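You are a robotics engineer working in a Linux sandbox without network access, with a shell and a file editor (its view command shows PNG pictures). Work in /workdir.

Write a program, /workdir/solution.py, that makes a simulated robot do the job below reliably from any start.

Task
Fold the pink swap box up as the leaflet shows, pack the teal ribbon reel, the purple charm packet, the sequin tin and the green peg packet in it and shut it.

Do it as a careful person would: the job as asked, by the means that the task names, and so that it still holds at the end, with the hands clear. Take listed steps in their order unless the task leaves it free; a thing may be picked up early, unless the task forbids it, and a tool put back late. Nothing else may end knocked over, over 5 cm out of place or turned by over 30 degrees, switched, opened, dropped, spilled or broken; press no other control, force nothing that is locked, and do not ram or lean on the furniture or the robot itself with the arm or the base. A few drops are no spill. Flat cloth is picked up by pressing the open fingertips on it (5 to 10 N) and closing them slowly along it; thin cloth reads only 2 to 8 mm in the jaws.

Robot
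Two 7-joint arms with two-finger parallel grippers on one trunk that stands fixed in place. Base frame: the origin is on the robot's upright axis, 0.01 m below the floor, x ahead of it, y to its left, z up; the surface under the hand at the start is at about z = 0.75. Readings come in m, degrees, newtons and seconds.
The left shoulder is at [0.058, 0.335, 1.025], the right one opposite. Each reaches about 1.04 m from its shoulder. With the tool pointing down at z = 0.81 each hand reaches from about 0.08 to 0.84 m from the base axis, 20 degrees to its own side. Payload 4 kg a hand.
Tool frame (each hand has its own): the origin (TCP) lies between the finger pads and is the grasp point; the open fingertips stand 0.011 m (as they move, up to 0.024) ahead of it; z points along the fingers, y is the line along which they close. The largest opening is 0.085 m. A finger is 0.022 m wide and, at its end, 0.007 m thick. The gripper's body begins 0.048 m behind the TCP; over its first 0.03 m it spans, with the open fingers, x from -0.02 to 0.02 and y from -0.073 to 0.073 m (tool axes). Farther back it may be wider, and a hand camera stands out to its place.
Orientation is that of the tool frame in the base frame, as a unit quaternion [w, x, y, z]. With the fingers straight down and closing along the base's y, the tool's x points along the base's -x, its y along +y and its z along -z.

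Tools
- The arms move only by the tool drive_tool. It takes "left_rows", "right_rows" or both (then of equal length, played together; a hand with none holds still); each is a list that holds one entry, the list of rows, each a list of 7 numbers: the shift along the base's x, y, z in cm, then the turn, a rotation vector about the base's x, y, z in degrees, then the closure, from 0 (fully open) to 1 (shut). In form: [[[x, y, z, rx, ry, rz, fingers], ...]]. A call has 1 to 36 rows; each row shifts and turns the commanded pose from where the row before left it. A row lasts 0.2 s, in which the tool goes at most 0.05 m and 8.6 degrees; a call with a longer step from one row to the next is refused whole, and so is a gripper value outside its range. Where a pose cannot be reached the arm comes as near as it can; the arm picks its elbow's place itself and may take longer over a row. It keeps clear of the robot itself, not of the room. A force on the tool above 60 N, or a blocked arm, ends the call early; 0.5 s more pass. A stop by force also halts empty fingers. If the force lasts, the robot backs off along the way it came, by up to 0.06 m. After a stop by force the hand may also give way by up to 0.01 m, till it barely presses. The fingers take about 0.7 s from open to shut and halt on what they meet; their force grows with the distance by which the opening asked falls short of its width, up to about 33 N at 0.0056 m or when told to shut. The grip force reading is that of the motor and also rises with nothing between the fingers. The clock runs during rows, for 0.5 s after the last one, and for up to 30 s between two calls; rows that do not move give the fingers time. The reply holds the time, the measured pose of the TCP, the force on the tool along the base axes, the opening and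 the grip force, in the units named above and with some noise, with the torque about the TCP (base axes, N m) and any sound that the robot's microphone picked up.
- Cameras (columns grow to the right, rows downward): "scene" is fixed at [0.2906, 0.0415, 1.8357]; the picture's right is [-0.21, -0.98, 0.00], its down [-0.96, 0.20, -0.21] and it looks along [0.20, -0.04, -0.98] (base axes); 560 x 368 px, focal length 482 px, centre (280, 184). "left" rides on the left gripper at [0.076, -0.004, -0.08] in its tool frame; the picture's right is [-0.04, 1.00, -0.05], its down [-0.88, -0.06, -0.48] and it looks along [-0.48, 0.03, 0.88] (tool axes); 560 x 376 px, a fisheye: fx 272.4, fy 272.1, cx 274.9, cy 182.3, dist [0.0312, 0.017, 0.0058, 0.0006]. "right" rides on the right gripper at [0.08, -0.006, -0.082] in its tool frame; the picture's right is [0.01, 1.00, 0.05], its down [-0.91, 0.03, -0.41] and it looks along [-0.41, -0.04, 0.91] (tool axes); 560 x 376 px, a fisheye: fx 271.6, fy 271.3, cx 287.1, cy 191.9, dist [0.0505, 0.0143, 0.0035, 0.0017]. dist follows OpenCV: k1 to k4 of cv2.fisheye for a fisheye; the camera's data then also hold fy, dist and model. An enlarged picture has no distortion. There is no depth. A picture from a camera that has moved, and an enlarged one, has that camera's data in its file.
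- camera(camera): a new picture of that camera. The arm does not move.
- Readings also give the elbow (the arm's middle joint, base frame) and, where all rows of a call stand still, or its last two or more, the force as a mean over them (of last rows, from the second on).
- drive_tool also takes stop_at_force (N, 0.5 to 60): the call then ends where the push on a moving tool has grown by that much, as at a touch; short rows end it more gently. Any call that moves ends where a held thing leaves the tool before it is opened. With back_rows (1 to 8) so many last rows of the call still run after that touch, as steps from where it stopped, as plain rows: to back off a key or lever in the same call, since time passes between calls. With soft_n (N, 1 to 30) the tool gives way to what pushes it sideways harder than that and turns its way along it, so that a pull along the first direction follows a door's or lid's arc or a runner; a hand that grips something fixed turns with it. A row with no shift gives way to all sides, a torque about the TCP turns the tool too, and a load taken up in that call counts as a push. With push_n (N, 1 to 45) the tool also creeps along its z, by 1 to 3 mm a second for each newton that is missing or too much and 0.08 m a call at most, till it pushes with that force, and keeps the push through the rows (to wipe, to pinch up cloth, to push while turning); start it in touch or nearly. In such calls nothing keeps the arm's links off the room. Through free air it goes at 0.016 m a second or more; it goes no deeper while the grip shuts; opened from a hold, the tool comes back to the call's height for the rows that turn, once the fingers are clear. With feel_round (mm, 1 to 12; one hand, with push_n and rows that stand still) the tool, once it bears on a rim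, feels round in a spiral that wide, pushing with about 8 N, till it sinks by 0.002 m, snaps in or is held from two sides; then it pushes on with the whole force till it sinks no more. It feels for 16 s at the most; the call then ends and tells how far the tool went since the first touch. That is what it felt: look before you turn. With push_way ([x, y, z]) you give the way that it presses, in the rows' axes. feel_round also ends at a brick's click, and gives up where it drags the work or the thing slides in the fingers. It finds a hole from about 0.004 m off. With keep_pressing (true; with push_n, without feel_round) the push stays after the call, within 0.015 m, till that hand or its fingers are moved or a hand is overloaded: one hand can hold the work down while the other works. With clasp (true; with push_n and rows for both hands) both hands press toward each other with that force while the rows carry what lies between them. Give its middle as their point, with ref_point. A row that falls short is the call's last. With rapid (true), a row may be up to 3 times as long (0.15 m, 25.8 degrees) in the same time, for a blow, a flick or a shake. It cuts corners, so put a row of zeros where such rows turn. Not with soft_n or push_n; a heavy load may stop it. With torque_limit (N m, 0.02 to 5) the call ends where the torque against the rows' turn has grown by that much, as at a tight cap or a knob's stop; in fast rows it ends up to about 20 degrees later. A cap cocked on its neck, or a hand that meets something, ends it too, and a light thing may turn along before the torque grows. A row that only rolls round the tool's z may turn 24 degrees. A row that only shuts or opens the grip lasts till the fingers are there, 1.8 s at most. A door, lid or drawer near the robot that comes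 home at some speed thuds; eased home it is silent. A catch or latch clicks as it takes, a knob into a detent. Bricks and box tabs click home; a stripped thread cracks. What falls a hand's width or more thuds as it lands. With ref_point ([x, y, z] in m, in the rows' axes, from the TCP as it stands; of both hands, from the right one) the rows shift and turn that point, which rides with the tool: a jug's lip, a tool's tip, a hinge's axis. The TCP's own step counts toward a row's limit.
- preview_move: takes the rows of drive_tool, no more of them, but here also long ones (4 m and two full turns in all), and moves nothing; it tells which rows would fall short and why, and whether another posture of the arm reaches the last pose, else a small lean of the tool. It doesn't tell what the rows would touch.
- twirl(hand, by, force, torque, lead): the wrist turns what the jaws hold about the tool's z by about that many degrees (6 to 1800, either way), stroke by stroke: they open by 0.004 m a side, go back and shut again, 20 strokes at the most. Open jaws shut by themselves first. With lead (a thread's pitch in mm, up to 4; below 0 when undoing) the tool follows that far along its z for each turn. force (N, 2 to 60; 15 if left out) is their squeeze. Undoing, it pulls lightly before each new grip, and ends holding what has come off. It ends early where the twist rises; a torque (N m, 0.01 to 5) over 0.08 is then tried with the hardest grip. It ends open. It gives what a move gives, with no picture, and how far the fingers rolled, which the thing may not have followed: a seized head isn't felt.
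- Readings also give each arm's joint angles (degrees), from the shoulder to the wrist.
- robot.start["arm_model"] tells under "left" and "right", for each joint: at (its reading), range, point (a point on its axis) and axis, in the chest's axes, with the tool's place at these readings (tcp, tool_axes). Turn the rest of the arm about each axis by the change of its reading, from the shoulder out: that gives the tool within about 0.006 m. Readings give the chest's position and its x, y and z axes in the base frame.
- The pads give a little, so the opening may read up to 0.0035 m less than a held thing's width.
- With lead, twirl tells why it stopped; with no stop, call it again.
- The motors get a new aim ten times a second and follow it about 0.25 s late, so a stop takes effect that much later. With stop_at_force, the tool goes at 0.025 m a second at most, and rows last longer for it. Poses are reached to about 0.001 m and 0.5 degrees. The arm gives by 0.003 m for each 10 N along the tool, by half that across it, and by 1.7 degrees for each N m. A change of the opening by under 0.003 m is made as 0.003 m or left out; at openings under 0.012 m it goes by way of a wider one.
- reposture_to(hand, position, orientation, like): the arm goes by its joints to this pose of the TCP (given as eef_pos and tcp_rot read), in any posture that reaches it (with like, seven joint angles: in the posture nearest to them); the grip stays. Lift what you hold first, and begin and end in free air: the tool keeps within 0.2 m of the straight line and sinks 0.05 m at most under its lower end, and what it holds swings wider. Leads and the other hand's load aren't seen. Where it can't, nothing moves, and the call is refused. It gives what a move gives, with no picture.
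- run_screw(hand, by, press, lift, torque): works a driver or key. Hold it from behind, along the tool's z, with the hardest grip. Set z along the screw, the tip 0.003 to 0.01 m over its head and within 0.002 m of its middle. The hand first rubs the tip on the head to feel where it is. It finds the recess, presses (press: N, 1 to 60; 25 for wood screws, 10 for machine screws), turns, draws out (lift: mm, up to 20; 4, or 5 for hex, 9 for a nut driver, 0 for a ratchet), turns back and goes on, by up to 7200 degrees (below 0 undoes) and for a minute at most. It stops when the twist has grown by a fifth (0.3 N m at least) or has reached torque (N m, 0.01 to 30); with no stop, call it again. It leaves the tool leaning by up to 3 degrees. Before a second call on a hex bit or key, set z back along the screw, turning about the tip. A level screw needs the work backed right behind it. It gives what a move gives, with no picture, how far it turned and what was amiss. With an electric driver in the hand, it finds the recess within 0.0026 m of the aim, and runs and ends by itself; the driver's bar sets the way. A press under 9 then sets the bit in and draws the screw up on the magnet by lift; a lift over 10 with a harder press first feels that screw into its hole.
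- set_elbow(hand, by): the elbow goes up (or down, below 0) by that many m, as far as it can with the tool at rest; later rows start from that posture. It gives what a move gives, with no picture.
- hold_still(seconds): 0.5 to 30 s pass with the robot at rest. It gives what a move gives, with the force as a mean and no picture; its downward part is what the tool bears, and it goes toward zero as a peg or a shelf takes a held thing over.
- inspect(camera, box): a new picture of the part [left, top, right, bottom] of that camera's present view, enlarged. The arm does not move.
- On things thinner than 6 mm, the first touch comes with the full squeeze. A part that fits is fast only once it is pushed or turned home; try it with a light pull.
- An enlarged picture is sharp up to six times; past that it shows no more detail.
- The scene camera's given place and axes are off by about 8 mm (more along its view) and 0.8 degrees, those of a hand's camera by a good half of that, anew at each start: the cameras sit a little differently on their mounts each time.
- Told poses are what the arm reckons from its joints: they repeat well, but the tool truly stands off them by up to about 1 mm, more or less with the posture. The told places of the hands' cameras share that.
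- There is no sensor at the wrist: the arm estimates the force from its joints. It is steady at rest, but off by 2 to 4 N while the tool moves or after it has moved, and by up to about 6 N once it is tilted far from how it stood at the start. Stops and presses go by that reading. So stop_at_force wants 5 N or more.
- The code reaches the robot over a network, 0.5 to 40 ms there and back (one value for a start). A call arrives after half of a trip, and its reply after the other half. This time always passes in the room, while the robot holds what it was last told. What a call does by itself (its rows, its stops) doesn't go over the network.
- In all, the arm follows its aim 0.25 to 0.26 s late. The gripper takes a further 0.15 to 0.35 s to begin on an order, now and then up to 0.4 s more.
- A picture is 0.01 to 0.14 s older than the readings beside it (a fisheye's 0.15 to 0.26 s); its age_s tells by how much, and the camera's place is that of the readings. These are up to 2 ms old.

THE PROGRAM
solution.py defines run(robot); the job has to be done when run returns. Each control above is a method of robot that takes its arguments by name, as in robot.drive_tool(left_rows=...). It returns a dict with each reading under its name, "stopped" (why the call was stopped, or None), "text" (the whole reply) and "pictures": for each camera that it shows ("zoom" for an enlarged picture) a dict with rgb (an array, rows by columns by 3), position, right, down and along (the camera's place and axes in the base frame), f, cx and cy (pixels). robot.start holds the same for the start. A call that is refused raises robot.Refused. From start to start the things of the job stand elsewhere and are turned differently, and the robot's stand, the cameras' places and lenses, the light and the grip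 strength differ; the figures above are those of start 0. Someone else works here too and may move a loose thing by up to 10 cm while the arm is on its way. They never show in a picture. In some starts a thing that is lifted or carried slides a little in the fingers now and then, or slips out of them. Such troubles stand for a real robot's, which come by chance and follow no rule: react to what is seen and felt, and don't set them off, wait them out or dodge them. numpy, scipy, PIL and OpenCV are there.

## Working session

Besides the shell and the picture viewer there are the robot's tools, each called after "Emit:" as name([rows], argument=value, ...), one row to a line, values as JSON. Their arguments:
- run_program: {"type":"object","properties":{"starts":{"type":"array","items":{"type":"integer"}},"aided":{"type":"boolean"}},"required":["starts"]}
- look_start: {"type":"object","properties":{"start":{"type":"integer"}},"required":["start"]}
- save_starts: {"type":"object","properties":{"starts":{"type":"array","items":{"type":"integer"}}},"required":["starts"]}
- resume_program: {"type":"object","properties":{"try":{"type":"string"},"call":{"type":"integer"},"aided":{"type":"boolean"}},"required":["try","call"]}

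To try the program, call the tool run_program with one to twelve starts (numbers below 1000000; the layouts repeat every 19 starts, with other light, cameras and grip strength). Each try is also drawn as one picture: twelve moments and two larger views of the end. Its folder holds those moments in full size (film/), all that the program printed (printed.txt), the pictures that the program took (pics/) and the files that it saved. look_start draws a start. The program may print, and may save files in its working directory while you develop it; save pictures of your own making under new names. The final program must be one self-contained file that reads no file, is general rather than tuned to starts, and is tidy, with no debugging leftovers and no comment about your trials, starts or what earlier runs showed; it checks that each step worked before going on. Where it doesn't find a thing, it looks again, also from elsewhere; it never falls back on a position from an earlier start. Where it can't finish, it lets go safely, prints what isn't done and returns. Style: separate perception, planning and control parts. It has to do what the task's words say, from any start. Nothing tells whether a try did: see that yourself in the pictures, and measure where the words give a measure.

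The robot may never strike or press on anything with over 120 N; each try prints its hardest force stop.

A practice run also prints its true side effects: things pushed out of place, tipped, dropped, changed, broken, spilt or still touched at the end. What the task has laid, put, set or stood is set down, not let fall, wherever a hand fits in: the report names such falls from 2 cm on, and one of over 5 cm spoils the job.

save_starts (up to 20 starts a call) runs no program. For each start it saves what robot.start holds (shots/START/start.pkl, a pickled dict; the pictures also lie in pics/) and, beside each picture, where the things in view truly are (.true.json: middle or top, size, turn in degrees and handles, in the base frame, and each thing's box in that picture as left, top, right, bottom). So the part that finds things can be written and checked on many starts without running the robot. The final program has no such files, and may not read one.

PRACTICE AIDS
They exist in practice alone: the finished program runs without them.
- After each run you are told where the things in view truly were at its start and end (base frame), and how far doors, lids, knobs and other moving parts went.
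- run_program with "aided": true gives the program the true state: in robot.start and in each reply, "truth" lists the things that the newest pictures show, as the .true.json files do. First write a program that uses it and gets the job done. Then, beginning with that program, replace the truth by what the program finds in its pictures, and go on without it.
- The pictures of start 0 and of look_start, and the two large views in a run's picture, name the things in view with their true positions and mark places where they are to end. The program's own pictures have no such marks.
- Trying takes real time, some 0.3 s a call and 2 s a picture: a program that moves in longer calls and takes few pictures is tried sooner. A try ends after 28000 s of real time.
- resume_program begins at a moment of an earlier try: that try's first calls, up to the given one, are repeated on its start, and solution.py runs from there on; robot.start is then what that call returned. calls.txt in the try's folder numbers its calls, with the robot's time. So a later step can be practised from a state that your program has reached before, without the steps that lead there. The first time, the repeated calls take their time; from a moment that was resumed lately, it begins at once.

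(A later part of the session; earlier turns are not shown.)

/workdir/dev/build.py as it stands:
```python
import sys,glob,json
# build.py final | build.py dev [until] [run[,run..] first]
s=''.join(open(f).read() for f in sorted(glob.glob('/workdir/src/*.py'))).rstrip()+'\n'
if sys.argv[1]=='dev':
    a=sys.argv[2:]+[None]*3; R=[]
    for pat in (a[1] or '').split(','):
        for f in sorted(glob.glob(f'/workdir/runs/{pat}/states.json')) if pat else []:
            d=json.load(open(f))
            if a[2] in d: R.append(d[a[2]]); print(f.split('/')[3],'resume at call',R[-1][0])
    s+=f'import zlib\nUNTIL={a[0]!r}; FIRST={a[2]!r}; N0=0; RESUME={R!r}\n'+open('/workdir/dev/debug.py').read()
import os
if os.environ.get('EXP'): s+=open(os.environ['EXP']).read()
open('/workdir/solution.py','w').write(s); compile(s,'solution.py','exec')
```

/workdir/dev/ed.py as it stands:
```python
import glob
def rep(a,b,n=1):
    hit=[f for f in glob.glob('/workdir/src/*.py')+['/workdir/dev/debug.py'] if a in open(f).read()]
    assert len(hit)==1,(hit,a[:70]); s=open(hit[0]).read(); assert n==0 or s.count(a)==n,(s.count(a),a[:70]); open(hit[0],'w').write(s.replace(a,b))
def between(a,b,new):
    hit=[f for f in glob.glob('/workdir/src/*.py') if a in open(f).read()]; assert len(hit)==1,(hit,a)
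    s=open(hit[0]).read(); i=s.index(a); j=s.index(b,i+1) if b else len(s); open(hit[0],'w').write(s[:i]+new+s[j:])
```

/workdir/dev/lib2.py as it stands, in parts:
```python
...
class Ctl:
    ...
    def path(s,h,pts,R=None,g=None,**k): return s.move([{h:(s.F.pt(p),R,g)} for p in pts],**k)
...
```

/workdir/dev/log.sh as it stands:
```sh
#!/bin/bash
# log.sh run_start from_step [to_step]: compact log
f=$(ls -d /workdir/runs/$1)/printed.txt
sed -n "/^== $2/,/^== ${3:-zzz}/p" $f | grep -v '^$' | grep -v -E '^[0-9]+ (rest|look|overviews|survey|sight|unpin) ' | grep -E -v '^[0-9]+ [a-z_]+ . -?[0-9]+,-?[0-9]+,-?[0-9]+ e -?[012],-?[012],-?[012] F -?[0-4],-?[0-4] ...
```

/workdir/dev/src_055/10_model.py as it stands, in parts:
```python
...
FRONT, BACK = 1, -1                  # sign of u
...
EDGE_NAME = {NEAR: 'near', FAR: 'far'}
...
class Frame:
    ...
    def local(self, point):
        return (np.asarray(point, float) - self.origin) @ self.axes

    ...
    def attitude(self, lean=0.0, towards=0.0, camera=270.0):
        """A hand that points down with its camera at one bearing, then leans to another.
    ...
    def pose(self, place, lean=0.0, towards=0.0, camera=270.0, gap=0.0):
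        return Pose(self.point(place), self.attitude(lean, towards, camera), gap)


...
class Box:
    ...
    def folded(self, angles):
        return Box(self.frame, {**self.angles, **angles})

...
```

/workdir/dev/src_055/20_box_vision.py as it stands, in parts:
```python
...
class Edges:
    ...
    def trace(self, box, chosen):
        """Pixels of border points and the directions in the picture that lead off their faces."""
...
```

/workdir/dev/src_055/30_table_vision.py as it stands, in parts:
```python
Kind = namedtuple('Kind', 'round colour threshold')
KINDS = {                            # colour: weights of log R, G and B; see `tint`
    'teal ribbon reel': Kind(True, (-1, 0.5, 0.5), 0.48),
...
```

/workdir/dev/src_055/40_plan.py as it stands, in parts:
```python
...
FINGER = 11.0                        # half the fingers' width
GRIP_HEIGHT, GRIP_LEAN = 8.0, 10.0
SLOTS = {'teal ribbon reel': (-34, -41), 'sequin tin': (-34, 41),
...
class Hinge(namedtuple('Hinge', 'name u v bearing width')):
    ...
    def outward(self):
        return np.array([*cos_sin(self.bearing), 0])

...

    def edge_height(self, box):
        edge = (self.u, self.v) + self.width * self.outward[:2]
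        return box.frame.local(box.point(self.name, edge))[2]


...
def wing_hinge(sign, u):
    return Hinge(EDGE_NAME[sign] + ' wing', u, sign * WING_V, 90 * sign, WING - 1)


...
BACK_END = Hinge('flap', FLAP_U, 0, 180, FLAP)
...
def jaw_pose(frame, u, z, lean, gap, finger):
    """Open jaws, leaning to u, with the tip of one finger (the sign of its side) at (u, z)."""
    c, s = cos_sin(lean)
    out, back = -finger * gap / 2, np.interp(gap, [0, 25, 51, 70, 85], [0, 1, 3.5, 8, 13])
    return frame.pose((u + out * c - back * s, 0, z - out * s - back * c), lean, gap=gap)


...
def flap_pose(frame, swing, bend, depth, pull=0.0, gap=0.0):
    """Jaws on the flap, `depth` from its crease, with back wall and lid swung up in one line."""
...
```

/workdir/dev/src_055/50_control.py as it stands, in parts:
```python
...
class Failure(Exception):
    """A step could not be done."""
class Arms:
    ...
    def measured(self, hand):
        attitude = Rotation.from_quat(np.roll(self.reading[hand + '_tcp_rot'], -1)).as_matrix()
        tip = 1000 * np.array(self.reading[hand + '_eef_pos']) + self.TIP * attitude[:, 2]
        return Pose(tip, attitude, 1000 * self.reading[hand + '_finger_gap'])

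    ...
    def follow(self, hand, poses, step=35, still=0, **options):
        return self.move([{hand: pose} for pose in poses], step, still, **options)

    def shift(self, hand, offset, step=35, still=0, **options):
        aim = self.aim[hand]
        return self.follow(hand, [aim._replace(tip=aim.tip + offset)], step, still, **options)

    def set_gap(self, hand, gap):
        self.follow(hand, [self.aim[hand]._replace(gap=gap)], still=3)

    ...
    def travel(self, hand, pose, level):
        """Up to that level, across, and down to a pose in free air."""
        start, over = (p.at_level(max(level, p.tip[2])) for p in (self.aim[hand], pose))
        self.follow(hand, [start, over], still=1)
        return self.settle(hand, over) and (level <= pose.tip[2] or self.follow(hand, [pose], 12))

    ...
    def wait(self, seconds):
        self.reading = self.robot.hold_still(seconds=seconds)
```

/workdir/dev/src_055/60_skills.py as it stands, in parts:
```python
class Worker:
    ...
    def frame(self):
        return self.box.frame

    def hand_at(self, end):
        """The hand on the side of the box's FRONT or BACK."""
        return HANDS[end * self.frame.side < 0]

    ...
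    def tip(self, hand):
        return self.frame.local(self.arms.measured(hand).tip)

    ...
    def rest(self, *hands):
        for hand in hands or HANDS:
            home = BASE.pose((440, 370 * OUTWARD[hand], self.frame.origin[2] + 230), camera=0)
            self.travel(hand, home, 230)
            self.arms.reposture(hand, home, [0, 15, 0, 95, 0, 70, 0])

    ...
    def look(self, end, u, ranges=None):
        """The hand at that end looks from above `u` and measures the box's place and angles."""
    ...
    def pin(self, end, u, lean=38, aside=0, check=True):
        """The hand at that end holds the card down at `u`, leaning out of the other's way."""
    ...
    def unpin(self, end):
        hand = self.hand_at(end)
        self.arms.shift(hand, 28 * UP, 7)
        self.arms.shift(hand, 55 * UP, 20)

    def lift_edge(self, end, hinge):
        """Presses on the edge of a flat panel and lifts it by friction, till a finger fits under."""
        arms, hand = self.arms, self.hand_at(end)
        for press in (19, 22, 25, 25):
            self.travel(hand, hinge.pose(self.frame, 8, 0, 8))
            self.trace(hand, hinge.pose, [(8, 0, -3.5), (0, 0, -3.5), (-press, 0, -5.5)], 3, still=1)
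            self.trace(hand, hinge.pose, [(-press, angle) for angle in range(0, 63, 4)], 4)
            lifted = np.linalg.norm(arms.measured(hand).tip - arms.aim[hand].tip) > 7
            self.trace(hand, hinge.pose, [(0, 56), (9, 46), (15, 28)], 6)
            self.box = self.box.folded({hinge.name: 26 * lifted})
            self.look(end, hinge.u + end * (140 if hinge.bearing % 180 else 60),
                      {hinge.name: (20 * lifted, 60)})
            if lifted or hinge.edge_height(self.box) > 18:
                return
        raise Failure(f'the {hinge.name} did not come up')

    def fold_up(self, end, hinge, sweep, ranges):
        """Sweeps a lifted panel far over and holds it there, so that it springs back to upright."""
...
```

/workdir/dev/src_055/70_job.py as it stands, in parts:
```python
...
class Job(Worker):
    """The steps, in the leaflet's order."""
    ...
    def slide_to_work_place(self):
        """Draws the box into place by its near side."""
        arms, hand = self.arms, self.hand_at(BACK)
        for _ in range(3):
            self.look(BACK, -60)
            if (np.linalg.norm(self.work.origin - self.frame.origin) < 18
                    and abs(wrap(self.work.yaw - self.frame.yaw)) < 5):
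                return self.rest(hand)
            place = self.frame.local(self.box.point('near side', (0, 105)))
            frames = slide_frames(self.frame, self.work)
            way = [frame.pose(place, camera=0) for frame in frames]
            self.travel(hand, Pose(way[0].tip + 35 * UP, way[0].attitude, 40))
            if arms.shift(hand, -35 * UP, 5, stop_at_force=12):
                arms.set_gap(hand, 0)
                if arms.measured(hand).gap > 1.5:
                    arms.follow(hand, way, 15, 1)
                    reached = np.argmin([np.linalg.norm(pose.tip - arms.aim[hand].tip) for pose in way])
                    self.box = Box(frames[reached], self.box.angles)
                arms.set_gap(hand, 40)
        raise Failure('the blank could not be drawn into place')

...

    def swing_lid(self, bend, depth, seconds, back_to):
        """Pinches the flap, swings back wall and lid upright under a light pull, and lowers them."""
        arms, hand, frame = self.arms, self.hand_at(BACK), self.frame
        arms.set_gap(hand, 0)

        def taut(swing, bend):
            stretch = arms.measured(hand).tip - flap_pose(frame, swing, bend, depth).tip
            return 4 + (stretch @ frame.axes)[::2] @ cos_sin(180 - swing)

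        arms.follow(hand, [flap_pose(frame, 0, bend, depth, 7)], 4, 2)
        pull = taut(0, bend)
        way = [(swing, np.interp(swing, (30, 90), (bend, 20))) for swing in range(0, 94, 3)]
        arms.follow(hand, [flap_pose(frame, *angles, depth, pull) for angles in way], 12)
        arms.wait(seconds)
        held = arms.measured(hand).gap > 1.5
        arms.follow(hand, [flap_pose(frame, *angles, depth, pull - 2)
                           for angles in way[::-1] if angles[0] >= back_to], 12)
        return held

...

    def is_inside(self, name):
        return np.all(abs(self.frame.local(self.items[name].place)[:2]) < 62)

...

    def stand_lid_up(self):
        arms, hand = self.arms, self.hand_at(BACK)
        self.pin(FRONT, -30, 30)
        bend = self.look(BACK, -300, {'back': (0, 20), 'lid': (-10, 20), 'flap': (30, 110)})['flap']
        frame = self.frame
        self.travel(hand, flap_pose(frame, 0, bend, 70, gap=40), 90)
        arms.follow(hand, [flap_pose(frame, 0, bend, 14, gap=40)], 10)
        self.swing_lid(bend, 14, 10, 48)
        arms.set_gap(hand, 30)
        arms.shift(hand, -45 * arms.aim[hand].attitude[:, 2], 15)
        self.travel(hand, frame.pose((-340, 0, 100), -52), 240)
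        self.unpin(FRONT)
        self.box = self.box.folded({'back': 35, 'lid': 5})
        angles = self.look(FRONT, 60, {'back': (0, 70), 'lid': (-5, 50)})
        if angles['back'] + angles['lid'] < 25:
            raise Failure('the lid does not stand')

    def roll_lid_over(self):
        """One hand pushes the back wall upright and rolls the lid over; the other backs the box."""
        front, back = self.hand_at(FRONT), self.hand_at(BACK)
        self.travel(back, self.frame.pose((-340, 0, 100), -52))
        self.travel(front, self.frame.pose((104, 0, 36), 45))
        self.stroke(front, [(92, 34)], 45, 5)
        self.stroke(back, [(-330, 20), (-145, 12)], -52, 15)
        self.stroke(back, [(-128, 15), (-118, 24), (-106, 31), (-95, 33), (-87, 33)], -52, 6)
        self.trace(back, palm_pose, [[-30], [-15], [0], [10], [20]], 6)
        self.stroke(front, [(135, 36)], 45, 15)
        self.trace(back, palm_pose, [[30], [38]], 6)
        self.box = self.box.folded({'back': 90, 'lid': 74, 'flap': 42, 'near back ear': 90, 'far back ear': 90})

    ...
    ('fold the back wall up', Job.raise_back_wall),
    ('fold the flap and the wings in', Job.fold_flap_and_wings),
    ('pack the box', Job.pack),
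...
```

```bash
cd /workdir && grep -h '^X' runs/058_*/printed.txt
```

```text
X touch tip [143.3   0.8] F [1. 5. 7.] tilt 0.1 2.3 NS 0.0 [-1 0 0 y0] pin [13.9 -1.   4.7] [-1.  2. 31.]
X press tip [137.    0.7] F [ 0. 23. 16.] tilt -0.2 3.6 NS -0.0 [0 -5 0 y1] pin [15.  -4.5  4.7] [ 0. -3. 30.]
X 0 tip [134.7   0.9] F [ 1. 17.  4.] tilt -0.2 3.4 NS -0.0 [0 -7 0 y1] pin [15.5 -6.1  5. ] [ 1. -4. 30.]
X 5 tip [134.6   1. ] F [ 2. 16. -2.] tilt -0.2 3.6 NS 0.1 [0 -7 0 y1] pin [15.5 -6.2  5. ] [ 1. -4. 30.]
X 10 tip [134.4   3. ] F [ 1. 16. -3.] tilt -0.2 3.6 NS 2.4 [0 -7 0 y1] pin [15.5 -6.3  5. ] [ 0. -4. 30.]
X 15 tip [133.6   5.1] F [ 1. 16. -3.] tilt -0.3 3.7 NS 5.0 [0 -8 0 y1] pin [15.5 -6.6  4.9] [ 0. -5. 30.]
X 20 tip [133.3   7.7] F [ 2. 15. -2.] tilt -0.3 3.7 NS 8.0 [0 -8 0 y1] pin [15.3 -6.7  4.9] [ 0. -5. 29.]
X 25 tip [132.5  10.3] F [ 0. 16. -3.] tilt -0.3 3.8 NS 11.1 [0 -8 0 y1] pin [15.3 -7.   4.9] [ 0. -5. 29.]
X 30 tip [117.8  15.1] F [ 0.  0. -1.] tilt 0.1 2.2 NS -0.0 [1 -10 0 y2] pin [15.5 -7.7  4.8] [ 1. -5. 30.]
X 35 tip [116.3  17.5] F [ 0. -0. -0.] tilt 0.1 2.1 NS -0.0 [1 -10 0 y2] pin [15.5 -7.7  4.8] [ 0. -5. 29.]
X 40 tip [114.2  20.1] F [ 0. -0.  0.] tilt 0.1 2.1 NS -0.0 [1 -10 0 y2] pin [15.5 -7.6  4.8] [ 0. -5. 29.]
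X 45 tip [113.2  21.8] F [ 0. -0. -0.] tilt 0.1 2.1 NS 0.0 [1 -10 0 y2] pin [15.5 -7.6  4.8] [ 0. -5. 29.]
X 50 tip [110.8  22.6] F [ 0.  1. -1.] tilt 0.1 2.1 NS 0.0 [1 -10 0 y2] pin [15.5 -7.6  4.8] [ 0. -5. 29.]
X 55 tip [108.8  25.4] F [ 0.  1. -2.] tilt 0.1 1.8 NS 0.0 [1 -10 0 y2] pin [15.5 -7.6  4.8] [ 0. -5. 29.]
X 60 tip [107.   26.5] F [ 1.  1. -2.] tilt 0.1 1.9 NS 0.0 [1 -9 0 y2] pin [15.5 -7.6  4.8] [ 0. -5. 29.]
```

```bash
cd /workdir; for s in 1 2 10 15 17; do grep LOOK runs/055_start$s/printed.txt | tail -1; done; dev/log.sh 055_start1 shut_lid | cut -c1-150; cat dev/show.py; python3 dev/show.py 055_start1:480 055_start15:459 055_start1:409 055_start1:454
```

```text
480 LOOK fit 0.73 [4 2 0 y0] moved 0 lid 87/93 flap 58/86
397 LOOK fit 0.78 [2 0 1 y0] moved 3 lid 88/94 flap 63/84
414 LOOK fit 0.84 [3 1 0 y0] moved 0 lid 88/92 flap 62/86
459 LOOK fit 0.85 [2 1 0 y0] moved 1 lid 88/92 flap 60/86
443 LOOK fit 0.80 [1 0 0 y1] moved 2 lid 88/94 flap 64/85
== shut_lid 454 t 1010.5
459 roll_lid_ r -145,-1,13 e 0,-1,1 F -1,4,1  [-1 1 0 y0] back=52
460 roll_lid_ r -88,-1,34 e -1,-1,1 F -4,3,2  [0 1 0 y0] NBE=90 back=90 FBE=90
461 trace r -104,0,38 e 0,0,2 F -1,-2,2  [1 1 0 y0] lid=55
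463 trace r -106,0,42 e 1,0,0 F 2,-1,-2  [3 2 0 y0] lid=74
465 LOOK fit 0.46 [0 2 0 y0] moved 4 lid 75/74 flap 48/44
467 tuck_flap l 77,0,64 e 1,0,1 F 2,0,3  [3 2 0 y0] lid=77 flap=102 back=88
468 tuck_flap l 81,0,61 e -1,0,0 F 0,1,2 r -108,-1,46 e 0,-1,2 F 0,-5,0  [3 2 0 y0] lid=83 flap=93
471 shut_lid l 65,0,54 e -1,0,4 F 0,1,12  [4 2 0 y0] lid=93 flap=86
480 LOOK fit 0.73 [4 2 0 y0] moved 0 lid 87/93 flap 58/86
END NW=97 lid=93 flap=86 NBE=89 back=88 FW=94 top=86 inner=93 front=89 NFE=90 NS=89 FS=89 FFE=90 FBE=89
# show.py run:n ... -> v/show.png (truth outline yellow, estimate cyan)
import sys; A=sys.argv[1:]; __name__='x'
exec(open('/workdir/dev/reg.py').read())
ims=[]
for a in A:
    run,n=a.split(':'); l=[c for c in cases([run]) if c['n']==int(n)][0]; v,b=load(l); r=track_box([v],b,l['ranges'])[0]
    im=np.ascontiguousarray(v.rgb.astype(np.uint8)[...,::-1]); e=Edges(v,r); p,_=e.trace(r,e.visible(r))
    for q in p: cv2.circle(im,tuple(int(x) for x in q.round()),1,(255,255,0),-1)
    cv2.putText(im,a,(4,14),0,.5,(0,0,255),1); ims.append(im)
while len(ims)%2: ims.append(ims[0]*0)
cv2.imwrite('/workdir/v/show.png',np.vstack([np.hstack(ims[i:i+2]) for i in range(0,len(ims),2)]))
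```

View /workdir/v/show.png

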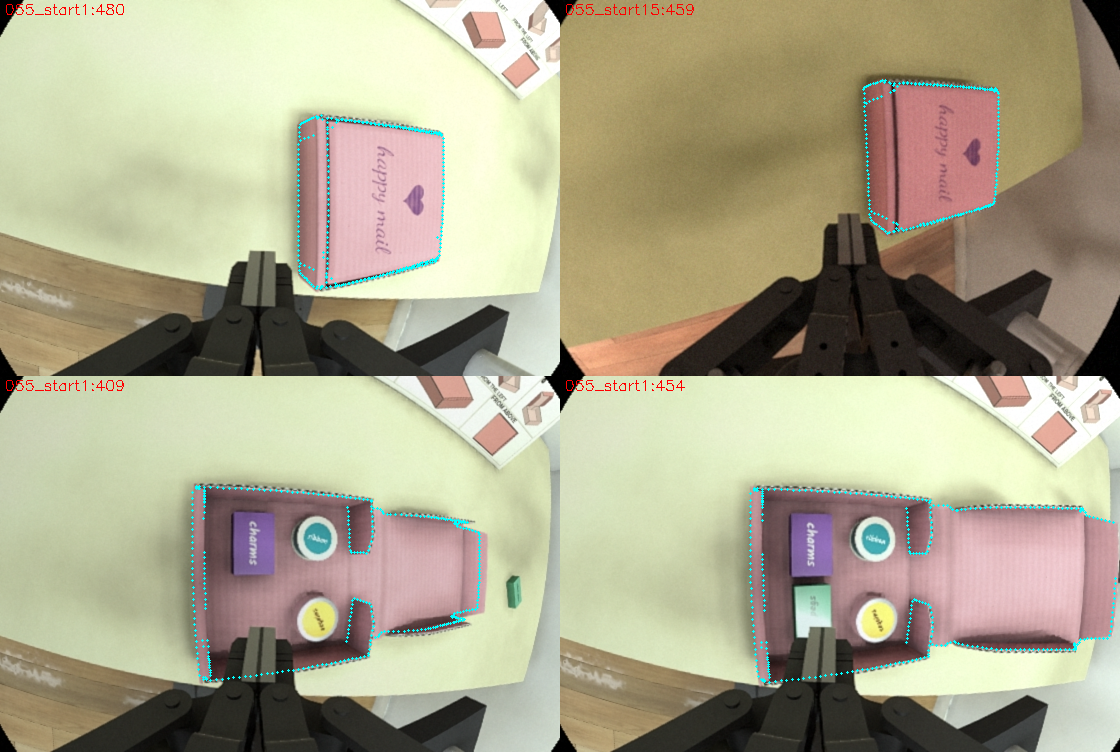

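```bash
cd /workdir && cat > /tmp/e.py <<'E'
import sys; sys.path.insert(0,'dev')
from ed import *
between('    def lift_edge(self, end, hinge):','            lifted = np.linalg','''    def lift_edge(self, end, hinge):
        """Presses on the edge of a flat panel and lifts it by friction, till a finger fits under.

        The card gives way with the hand that holds it, so the stroke is moved after it.
        """
        arms, hand = self.arms, self.hand_at(end)
        sag = hinge.outward[1]       # an arm bends down as it pushes away from the robot
        for press in (19, 21, 23, 25):
            self.travel(hand, hinge.pose(self.frame, 8, 0, 8))
            self.trace(hand, hinge.pose, [(8, 0, -3.5), (0, 0, -3.5), (-press, 0, 3 * sag - 2.5)], 3, still=1)
            moved = hinge.moved_in(1.5 * np.clip(1 - hinge.clearance(self.tip(hand)), 0, 10))
            arc = [(-press, angle, 5 * sag + 3) for angle in range(0, 63, 4)]
            self.trace(hand, moved.pose, [(-press, 0, 5 * sag - 2.5), *arc], 4)
''')
rep('''    def edge_height(self, box):''','''    def clearance(self, tip):
        """How far the fingers are from the edge of the flat panel."""
        return (tip - (self.u, self.v, 0)) @ self.outward - self.width - FINGER

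    def moved_in(self, distance):
        u, v = (self.u, self.v) - distance * self.outward[:2]
        return self._replace(u=u, v=v)

    def edge_height(self, box):''')
between('    def swing_lid(self','    def is_inside','''    def pinches_card(self, hand):
        return self.arms.measured(hand).gap > 1.5

    def swing_lid(self, bend, depth, seconds, back_to):
        """Pinches the flap, swings back wall and lid upright under a light pull, and lowers them.

        Returns whether they got upright.
        """
        arms, hand = self.arms, self.hand_at(BACK)
        arms.set_gap(hand, 0)
        if not self.pinches_card(hand):
            return False
        self.trace(hand, flap_pose, [(0, bend, depth, 7)], 4, still=2)
        pull = 4 + self.frame.local(flap_pose(self.frame, 0, bend, depth).tip)[0] - self.tip(hand)[0]
        way = [(swing, np.interp(swing, (30, 90), (bend, 20)), depth) for swing in range(0, 94, 3)]
        self.trace(hand, flap_pose, [(*row, pull) for row in way], 12)
        if not self.pinches_card(hand):
            return False
        arms.wait(seconds)
        self.trace(hand, flap_pose, [(*row, pull - 2) for row in way[::-1] if row[0] >= back_to], 12)
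        return True

    def let_flap_go(self):
        arms, hand = self.arms, self.hand_at(BACK)
        arms.set_gap(hand, 30)
        arms.shift(hand, -45 * arms.aim[hand].attitude[:, 2], 15)
        self.travel(hand, self.frame.pose((-340, 0, 100), -52), 240)
        self.unpin(FRONT)

    def lay_lid_down(self):
        self.pin(FRONT, LID_PIN, 33, check=False)
        self.box = self.box.folded({'back': 0, 'lid': 0})

    def raise_back_wall(self):
        hand = self.hand_at(BACK)
        self.pin(FRONT, LID_PIN, 33)
        for _ in range(3):
            self.lift_edge(BACK, BACK_END)
            self.unpin(FRONT)
            self.pin(FRONT, -30, 30)
            self.travel(hand, jaw_pose(self.frame, -352, 14, -42, 36, BACK))
            self.trace(hand, jaw_pose, [(u, 5, -42, 36, BACK) for u in (-344, -324)], 5)
            if self.swing_lid(48, 20, 1, 0):
                return
            self.let_flap_go()
            self.lay_lid_down()
            self.look(BACK, -350, {'flap': (0, 60)})
        raise Failure('the back wall did not come up')

    def fold_flap(self):
        arms, hand = self.arms, self.hand_at(BACK)
        self.unpin(FRONT)
        self.lay_lid_down()
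        arms.set_gap(hand, 30)
        arms.shift(hand, -40 * arms.aim[hand].attitude[:, 2], 12)
        self.look(BACK, -350, {'flap': (10, 100)})
        for sweep in (115, 120, 125):
            self.travel(hand, BACK_END.pose(self.frame, 8, 20))
            self.trace(hand, BACK_END.pose, [(-10, a) for a in np.linspace(25, sweep, 10)], 8, still=5)
            self.trace(hand, BACK_END.pose, [(-10, 95), (-10, 75), (-5, 50), (8, 30)], 12)
            if self.look(BACK, -350, {'flap': (10, 100)})['flap'] > 42:
                return
        raise Failure('the flap does not stay up')

    def fold_wings(self):
        for sign, edge in EDGE_NAME.items():
            self.lift_edge(BACK, wing_hinge(sign, LID_PIN - 4))
            self.fold_up(BACK, wing_hinge(sign, -235), 163, {edge + ' wing': (10, 100)})
        self.unpin(FRONT)
        self.rest()

''')
between('    def stand_lid_up(self):','    def roll_lid_over','''    def stand_lid_up(self):
        hand = self.hand_at(BACK)
        for _ in range(3):
            self.pin(FRONT, -30, 30)
            bend = self.look(BACK, -300, {'back': (0, 20), 'lid': (-10, 20), 'flap': (30, 110)})['flap']
            self.travel(hand, flap_pose(self.frame, 0, bend, 70, gap=40), 90)
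            self.arms.follow(hand, [flap_pose(self.frame, 0, bend, 14, gap=40)], 10)
            self.swing_lid(bend, 14, 10, 48)
            self.let_flap_go()
            self.box = self.box.folded({'back': 35, 'lid': 5})
            angles = self.look(FRONT, 60, {'back': (0, 70), 'lid': (-5, 50)})
            if angles['back'] + angles['lid'] > 22:
                return
            self.lay_lid_down()
            self.unpin(FRONT)
        raise Failure('the lid does not stand')

''')
rep("""    ('fold the flap and the wings in', Job.fold_flap_and_wings),""","""    ('fold the flap in', Job.fold_flap),
    ('fold the wings in', Job.fold_wings),""")
rep("""                if arms.measured(hand).gap > 1.5:
                    arms.follow(hand, way""","""                if self.pinches_card(hand):
                    arms.follow(hand, way""")
rep("GRIP_HEIGHT, GRIP_LEAN = 8.0, 10.0","LID_PIN = -194.0                     # where the flat lid is held down\nGRIP_HEIGHT, GRIP_LEAN = 8.0, 10.0")
rep("# colour: weights of log R, G and B; see `tint`","# colour: weights of log R, G and B")
E
python3 /tmp/e.py && python3 dev/build.py dev x && timeout 500 python3 dev/smoke.py 1 | tail -3; cat dev/smoke.py | head -40
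```

```text
0 ok
# runs solution.py against a kinematic mock with stubbed vision; random failures exercise the retry paths
import sys,io,contextlib,pickle,os,glob,json,random,traceback,numpy as np,cv2
from scipy.spatial.transform import Rotation as R
os.makedirs('/tmp/smoke',exist_ok=True); os.chdir('/tmp/smoke')
src=open('/workdir/solution.py').read(); P=sorted(glob.glob('/workdir/runs/047_start0/pics/*.png'))[3:9]
class Refused(Exception): pass
class Mock:
    Refused=Refused
    def __init__(s,p):
        s.s=dict(pickle.load(open('/workdir/shots/0/start.pkl','rb')),text='',stopped=None); s.start=dict(s.s); s.k=0; s.p=p; s.c={h:np.array(s.s[h+'_eef_pos']) for h in('left','right')}
    def drive_tool(s,**k):
        for h in s.c:
            for r in k.get(h+'_rows',[[]])[0]:
                json.dumps(r); assert np.linalg.norm(r[:3])<5 and np.linalg.norm(r[3:6])<8.6 and 0<=r[6]<=1,r
                s.c[h]=s.c[h]+np.array(r[:3])/100; q=R.from_rotvec(np.radians(r[3:6]))*R.from_quat(np.roll(s.s[h+'_tcp_rot'],-1))
                s.s[h+'_tcp_rot']=np.roll(q.as_quat(),1); s.s[h+'_eef_pos']=np.maximum(s.c[h],(-9,-9,.7527-.024*q.as_matrix()[2,2])); s.s[h+'_finger_gap']=.085*(1-r[6])+.0028; s.s[h+'_grasp_force']=20
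        return dict(s.s,stopped='x' if random.random()<s.p/8 else None,text='heard: click, click')
    def reposture_to(s,hand,position,orientation,like): json.dumps([position,orientation,like]); s.c[hand]=s.s[hand+'_eef_pos']=np.array(position); s.s[hand+'_tcp_rot']=orientation; return dict(s.s)
    def hold_still(s,seconds): assert .5<=seconds<=30; return dict(s.s)
    def camera(s,camera):
        f=P[s.k] if s.k<6 else P[camera=='right']; s.k+=1; p=json.load(open(f[:-4]+'.json')); p['rgb']=cv2.imread(f)[...,::-1]; return dict(pictures={camera:p},text='')
cache={}
for t in range(int(sys.argv[1]) if len(sys.argv)>1 else 1):
    random.seed(t); p=0 if t==0 else .15; G={}; exec(compile(src,'/workdir/solution.py','exec'),G); pre='_' if '_track' in G else ''
    if t==0 and pre and G['RESUME']: G['RESUME']=None
    def track(views,box,ranges):
        good=lambda n,lo,hi:(min(hi,88) if hi>=80 else 30 if hi>40 else 0) if n!='flap' or hi<80 else 62
        return box.folded({n:good(n,*r) if random.random()>p else random.uniform(*r) for n,r in ranges.items()}),(.7 if random.random()>p else .1)
    G['_track' if pre else 'track_box']=track
    def fi(views,st,name,grid,f=G['_fi' if pre else 'find_item']):
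        if grid.shape[1]>400:
            if name not in cache: cache[name]=tuple(f(views,st,name,grid))
            return G['Item'](*cache[name])
        return G['Item'](*cache[name])._replace(place=grid.points.mean((0,1))) if random.random()>p else None
    G['_fi' if pre else 'find_item']=fi
    o=io.StringIO()
    try:
        with contextlib.redirect_stdout(o): G['run'](Mock(p))
    except Exception: traceback.print_exc(); break
    print(t,[l[:90] for l in o.getvalue().split('\n') if l.startswith(('FAIL','Stopped','Not'))] or 'ok')
```

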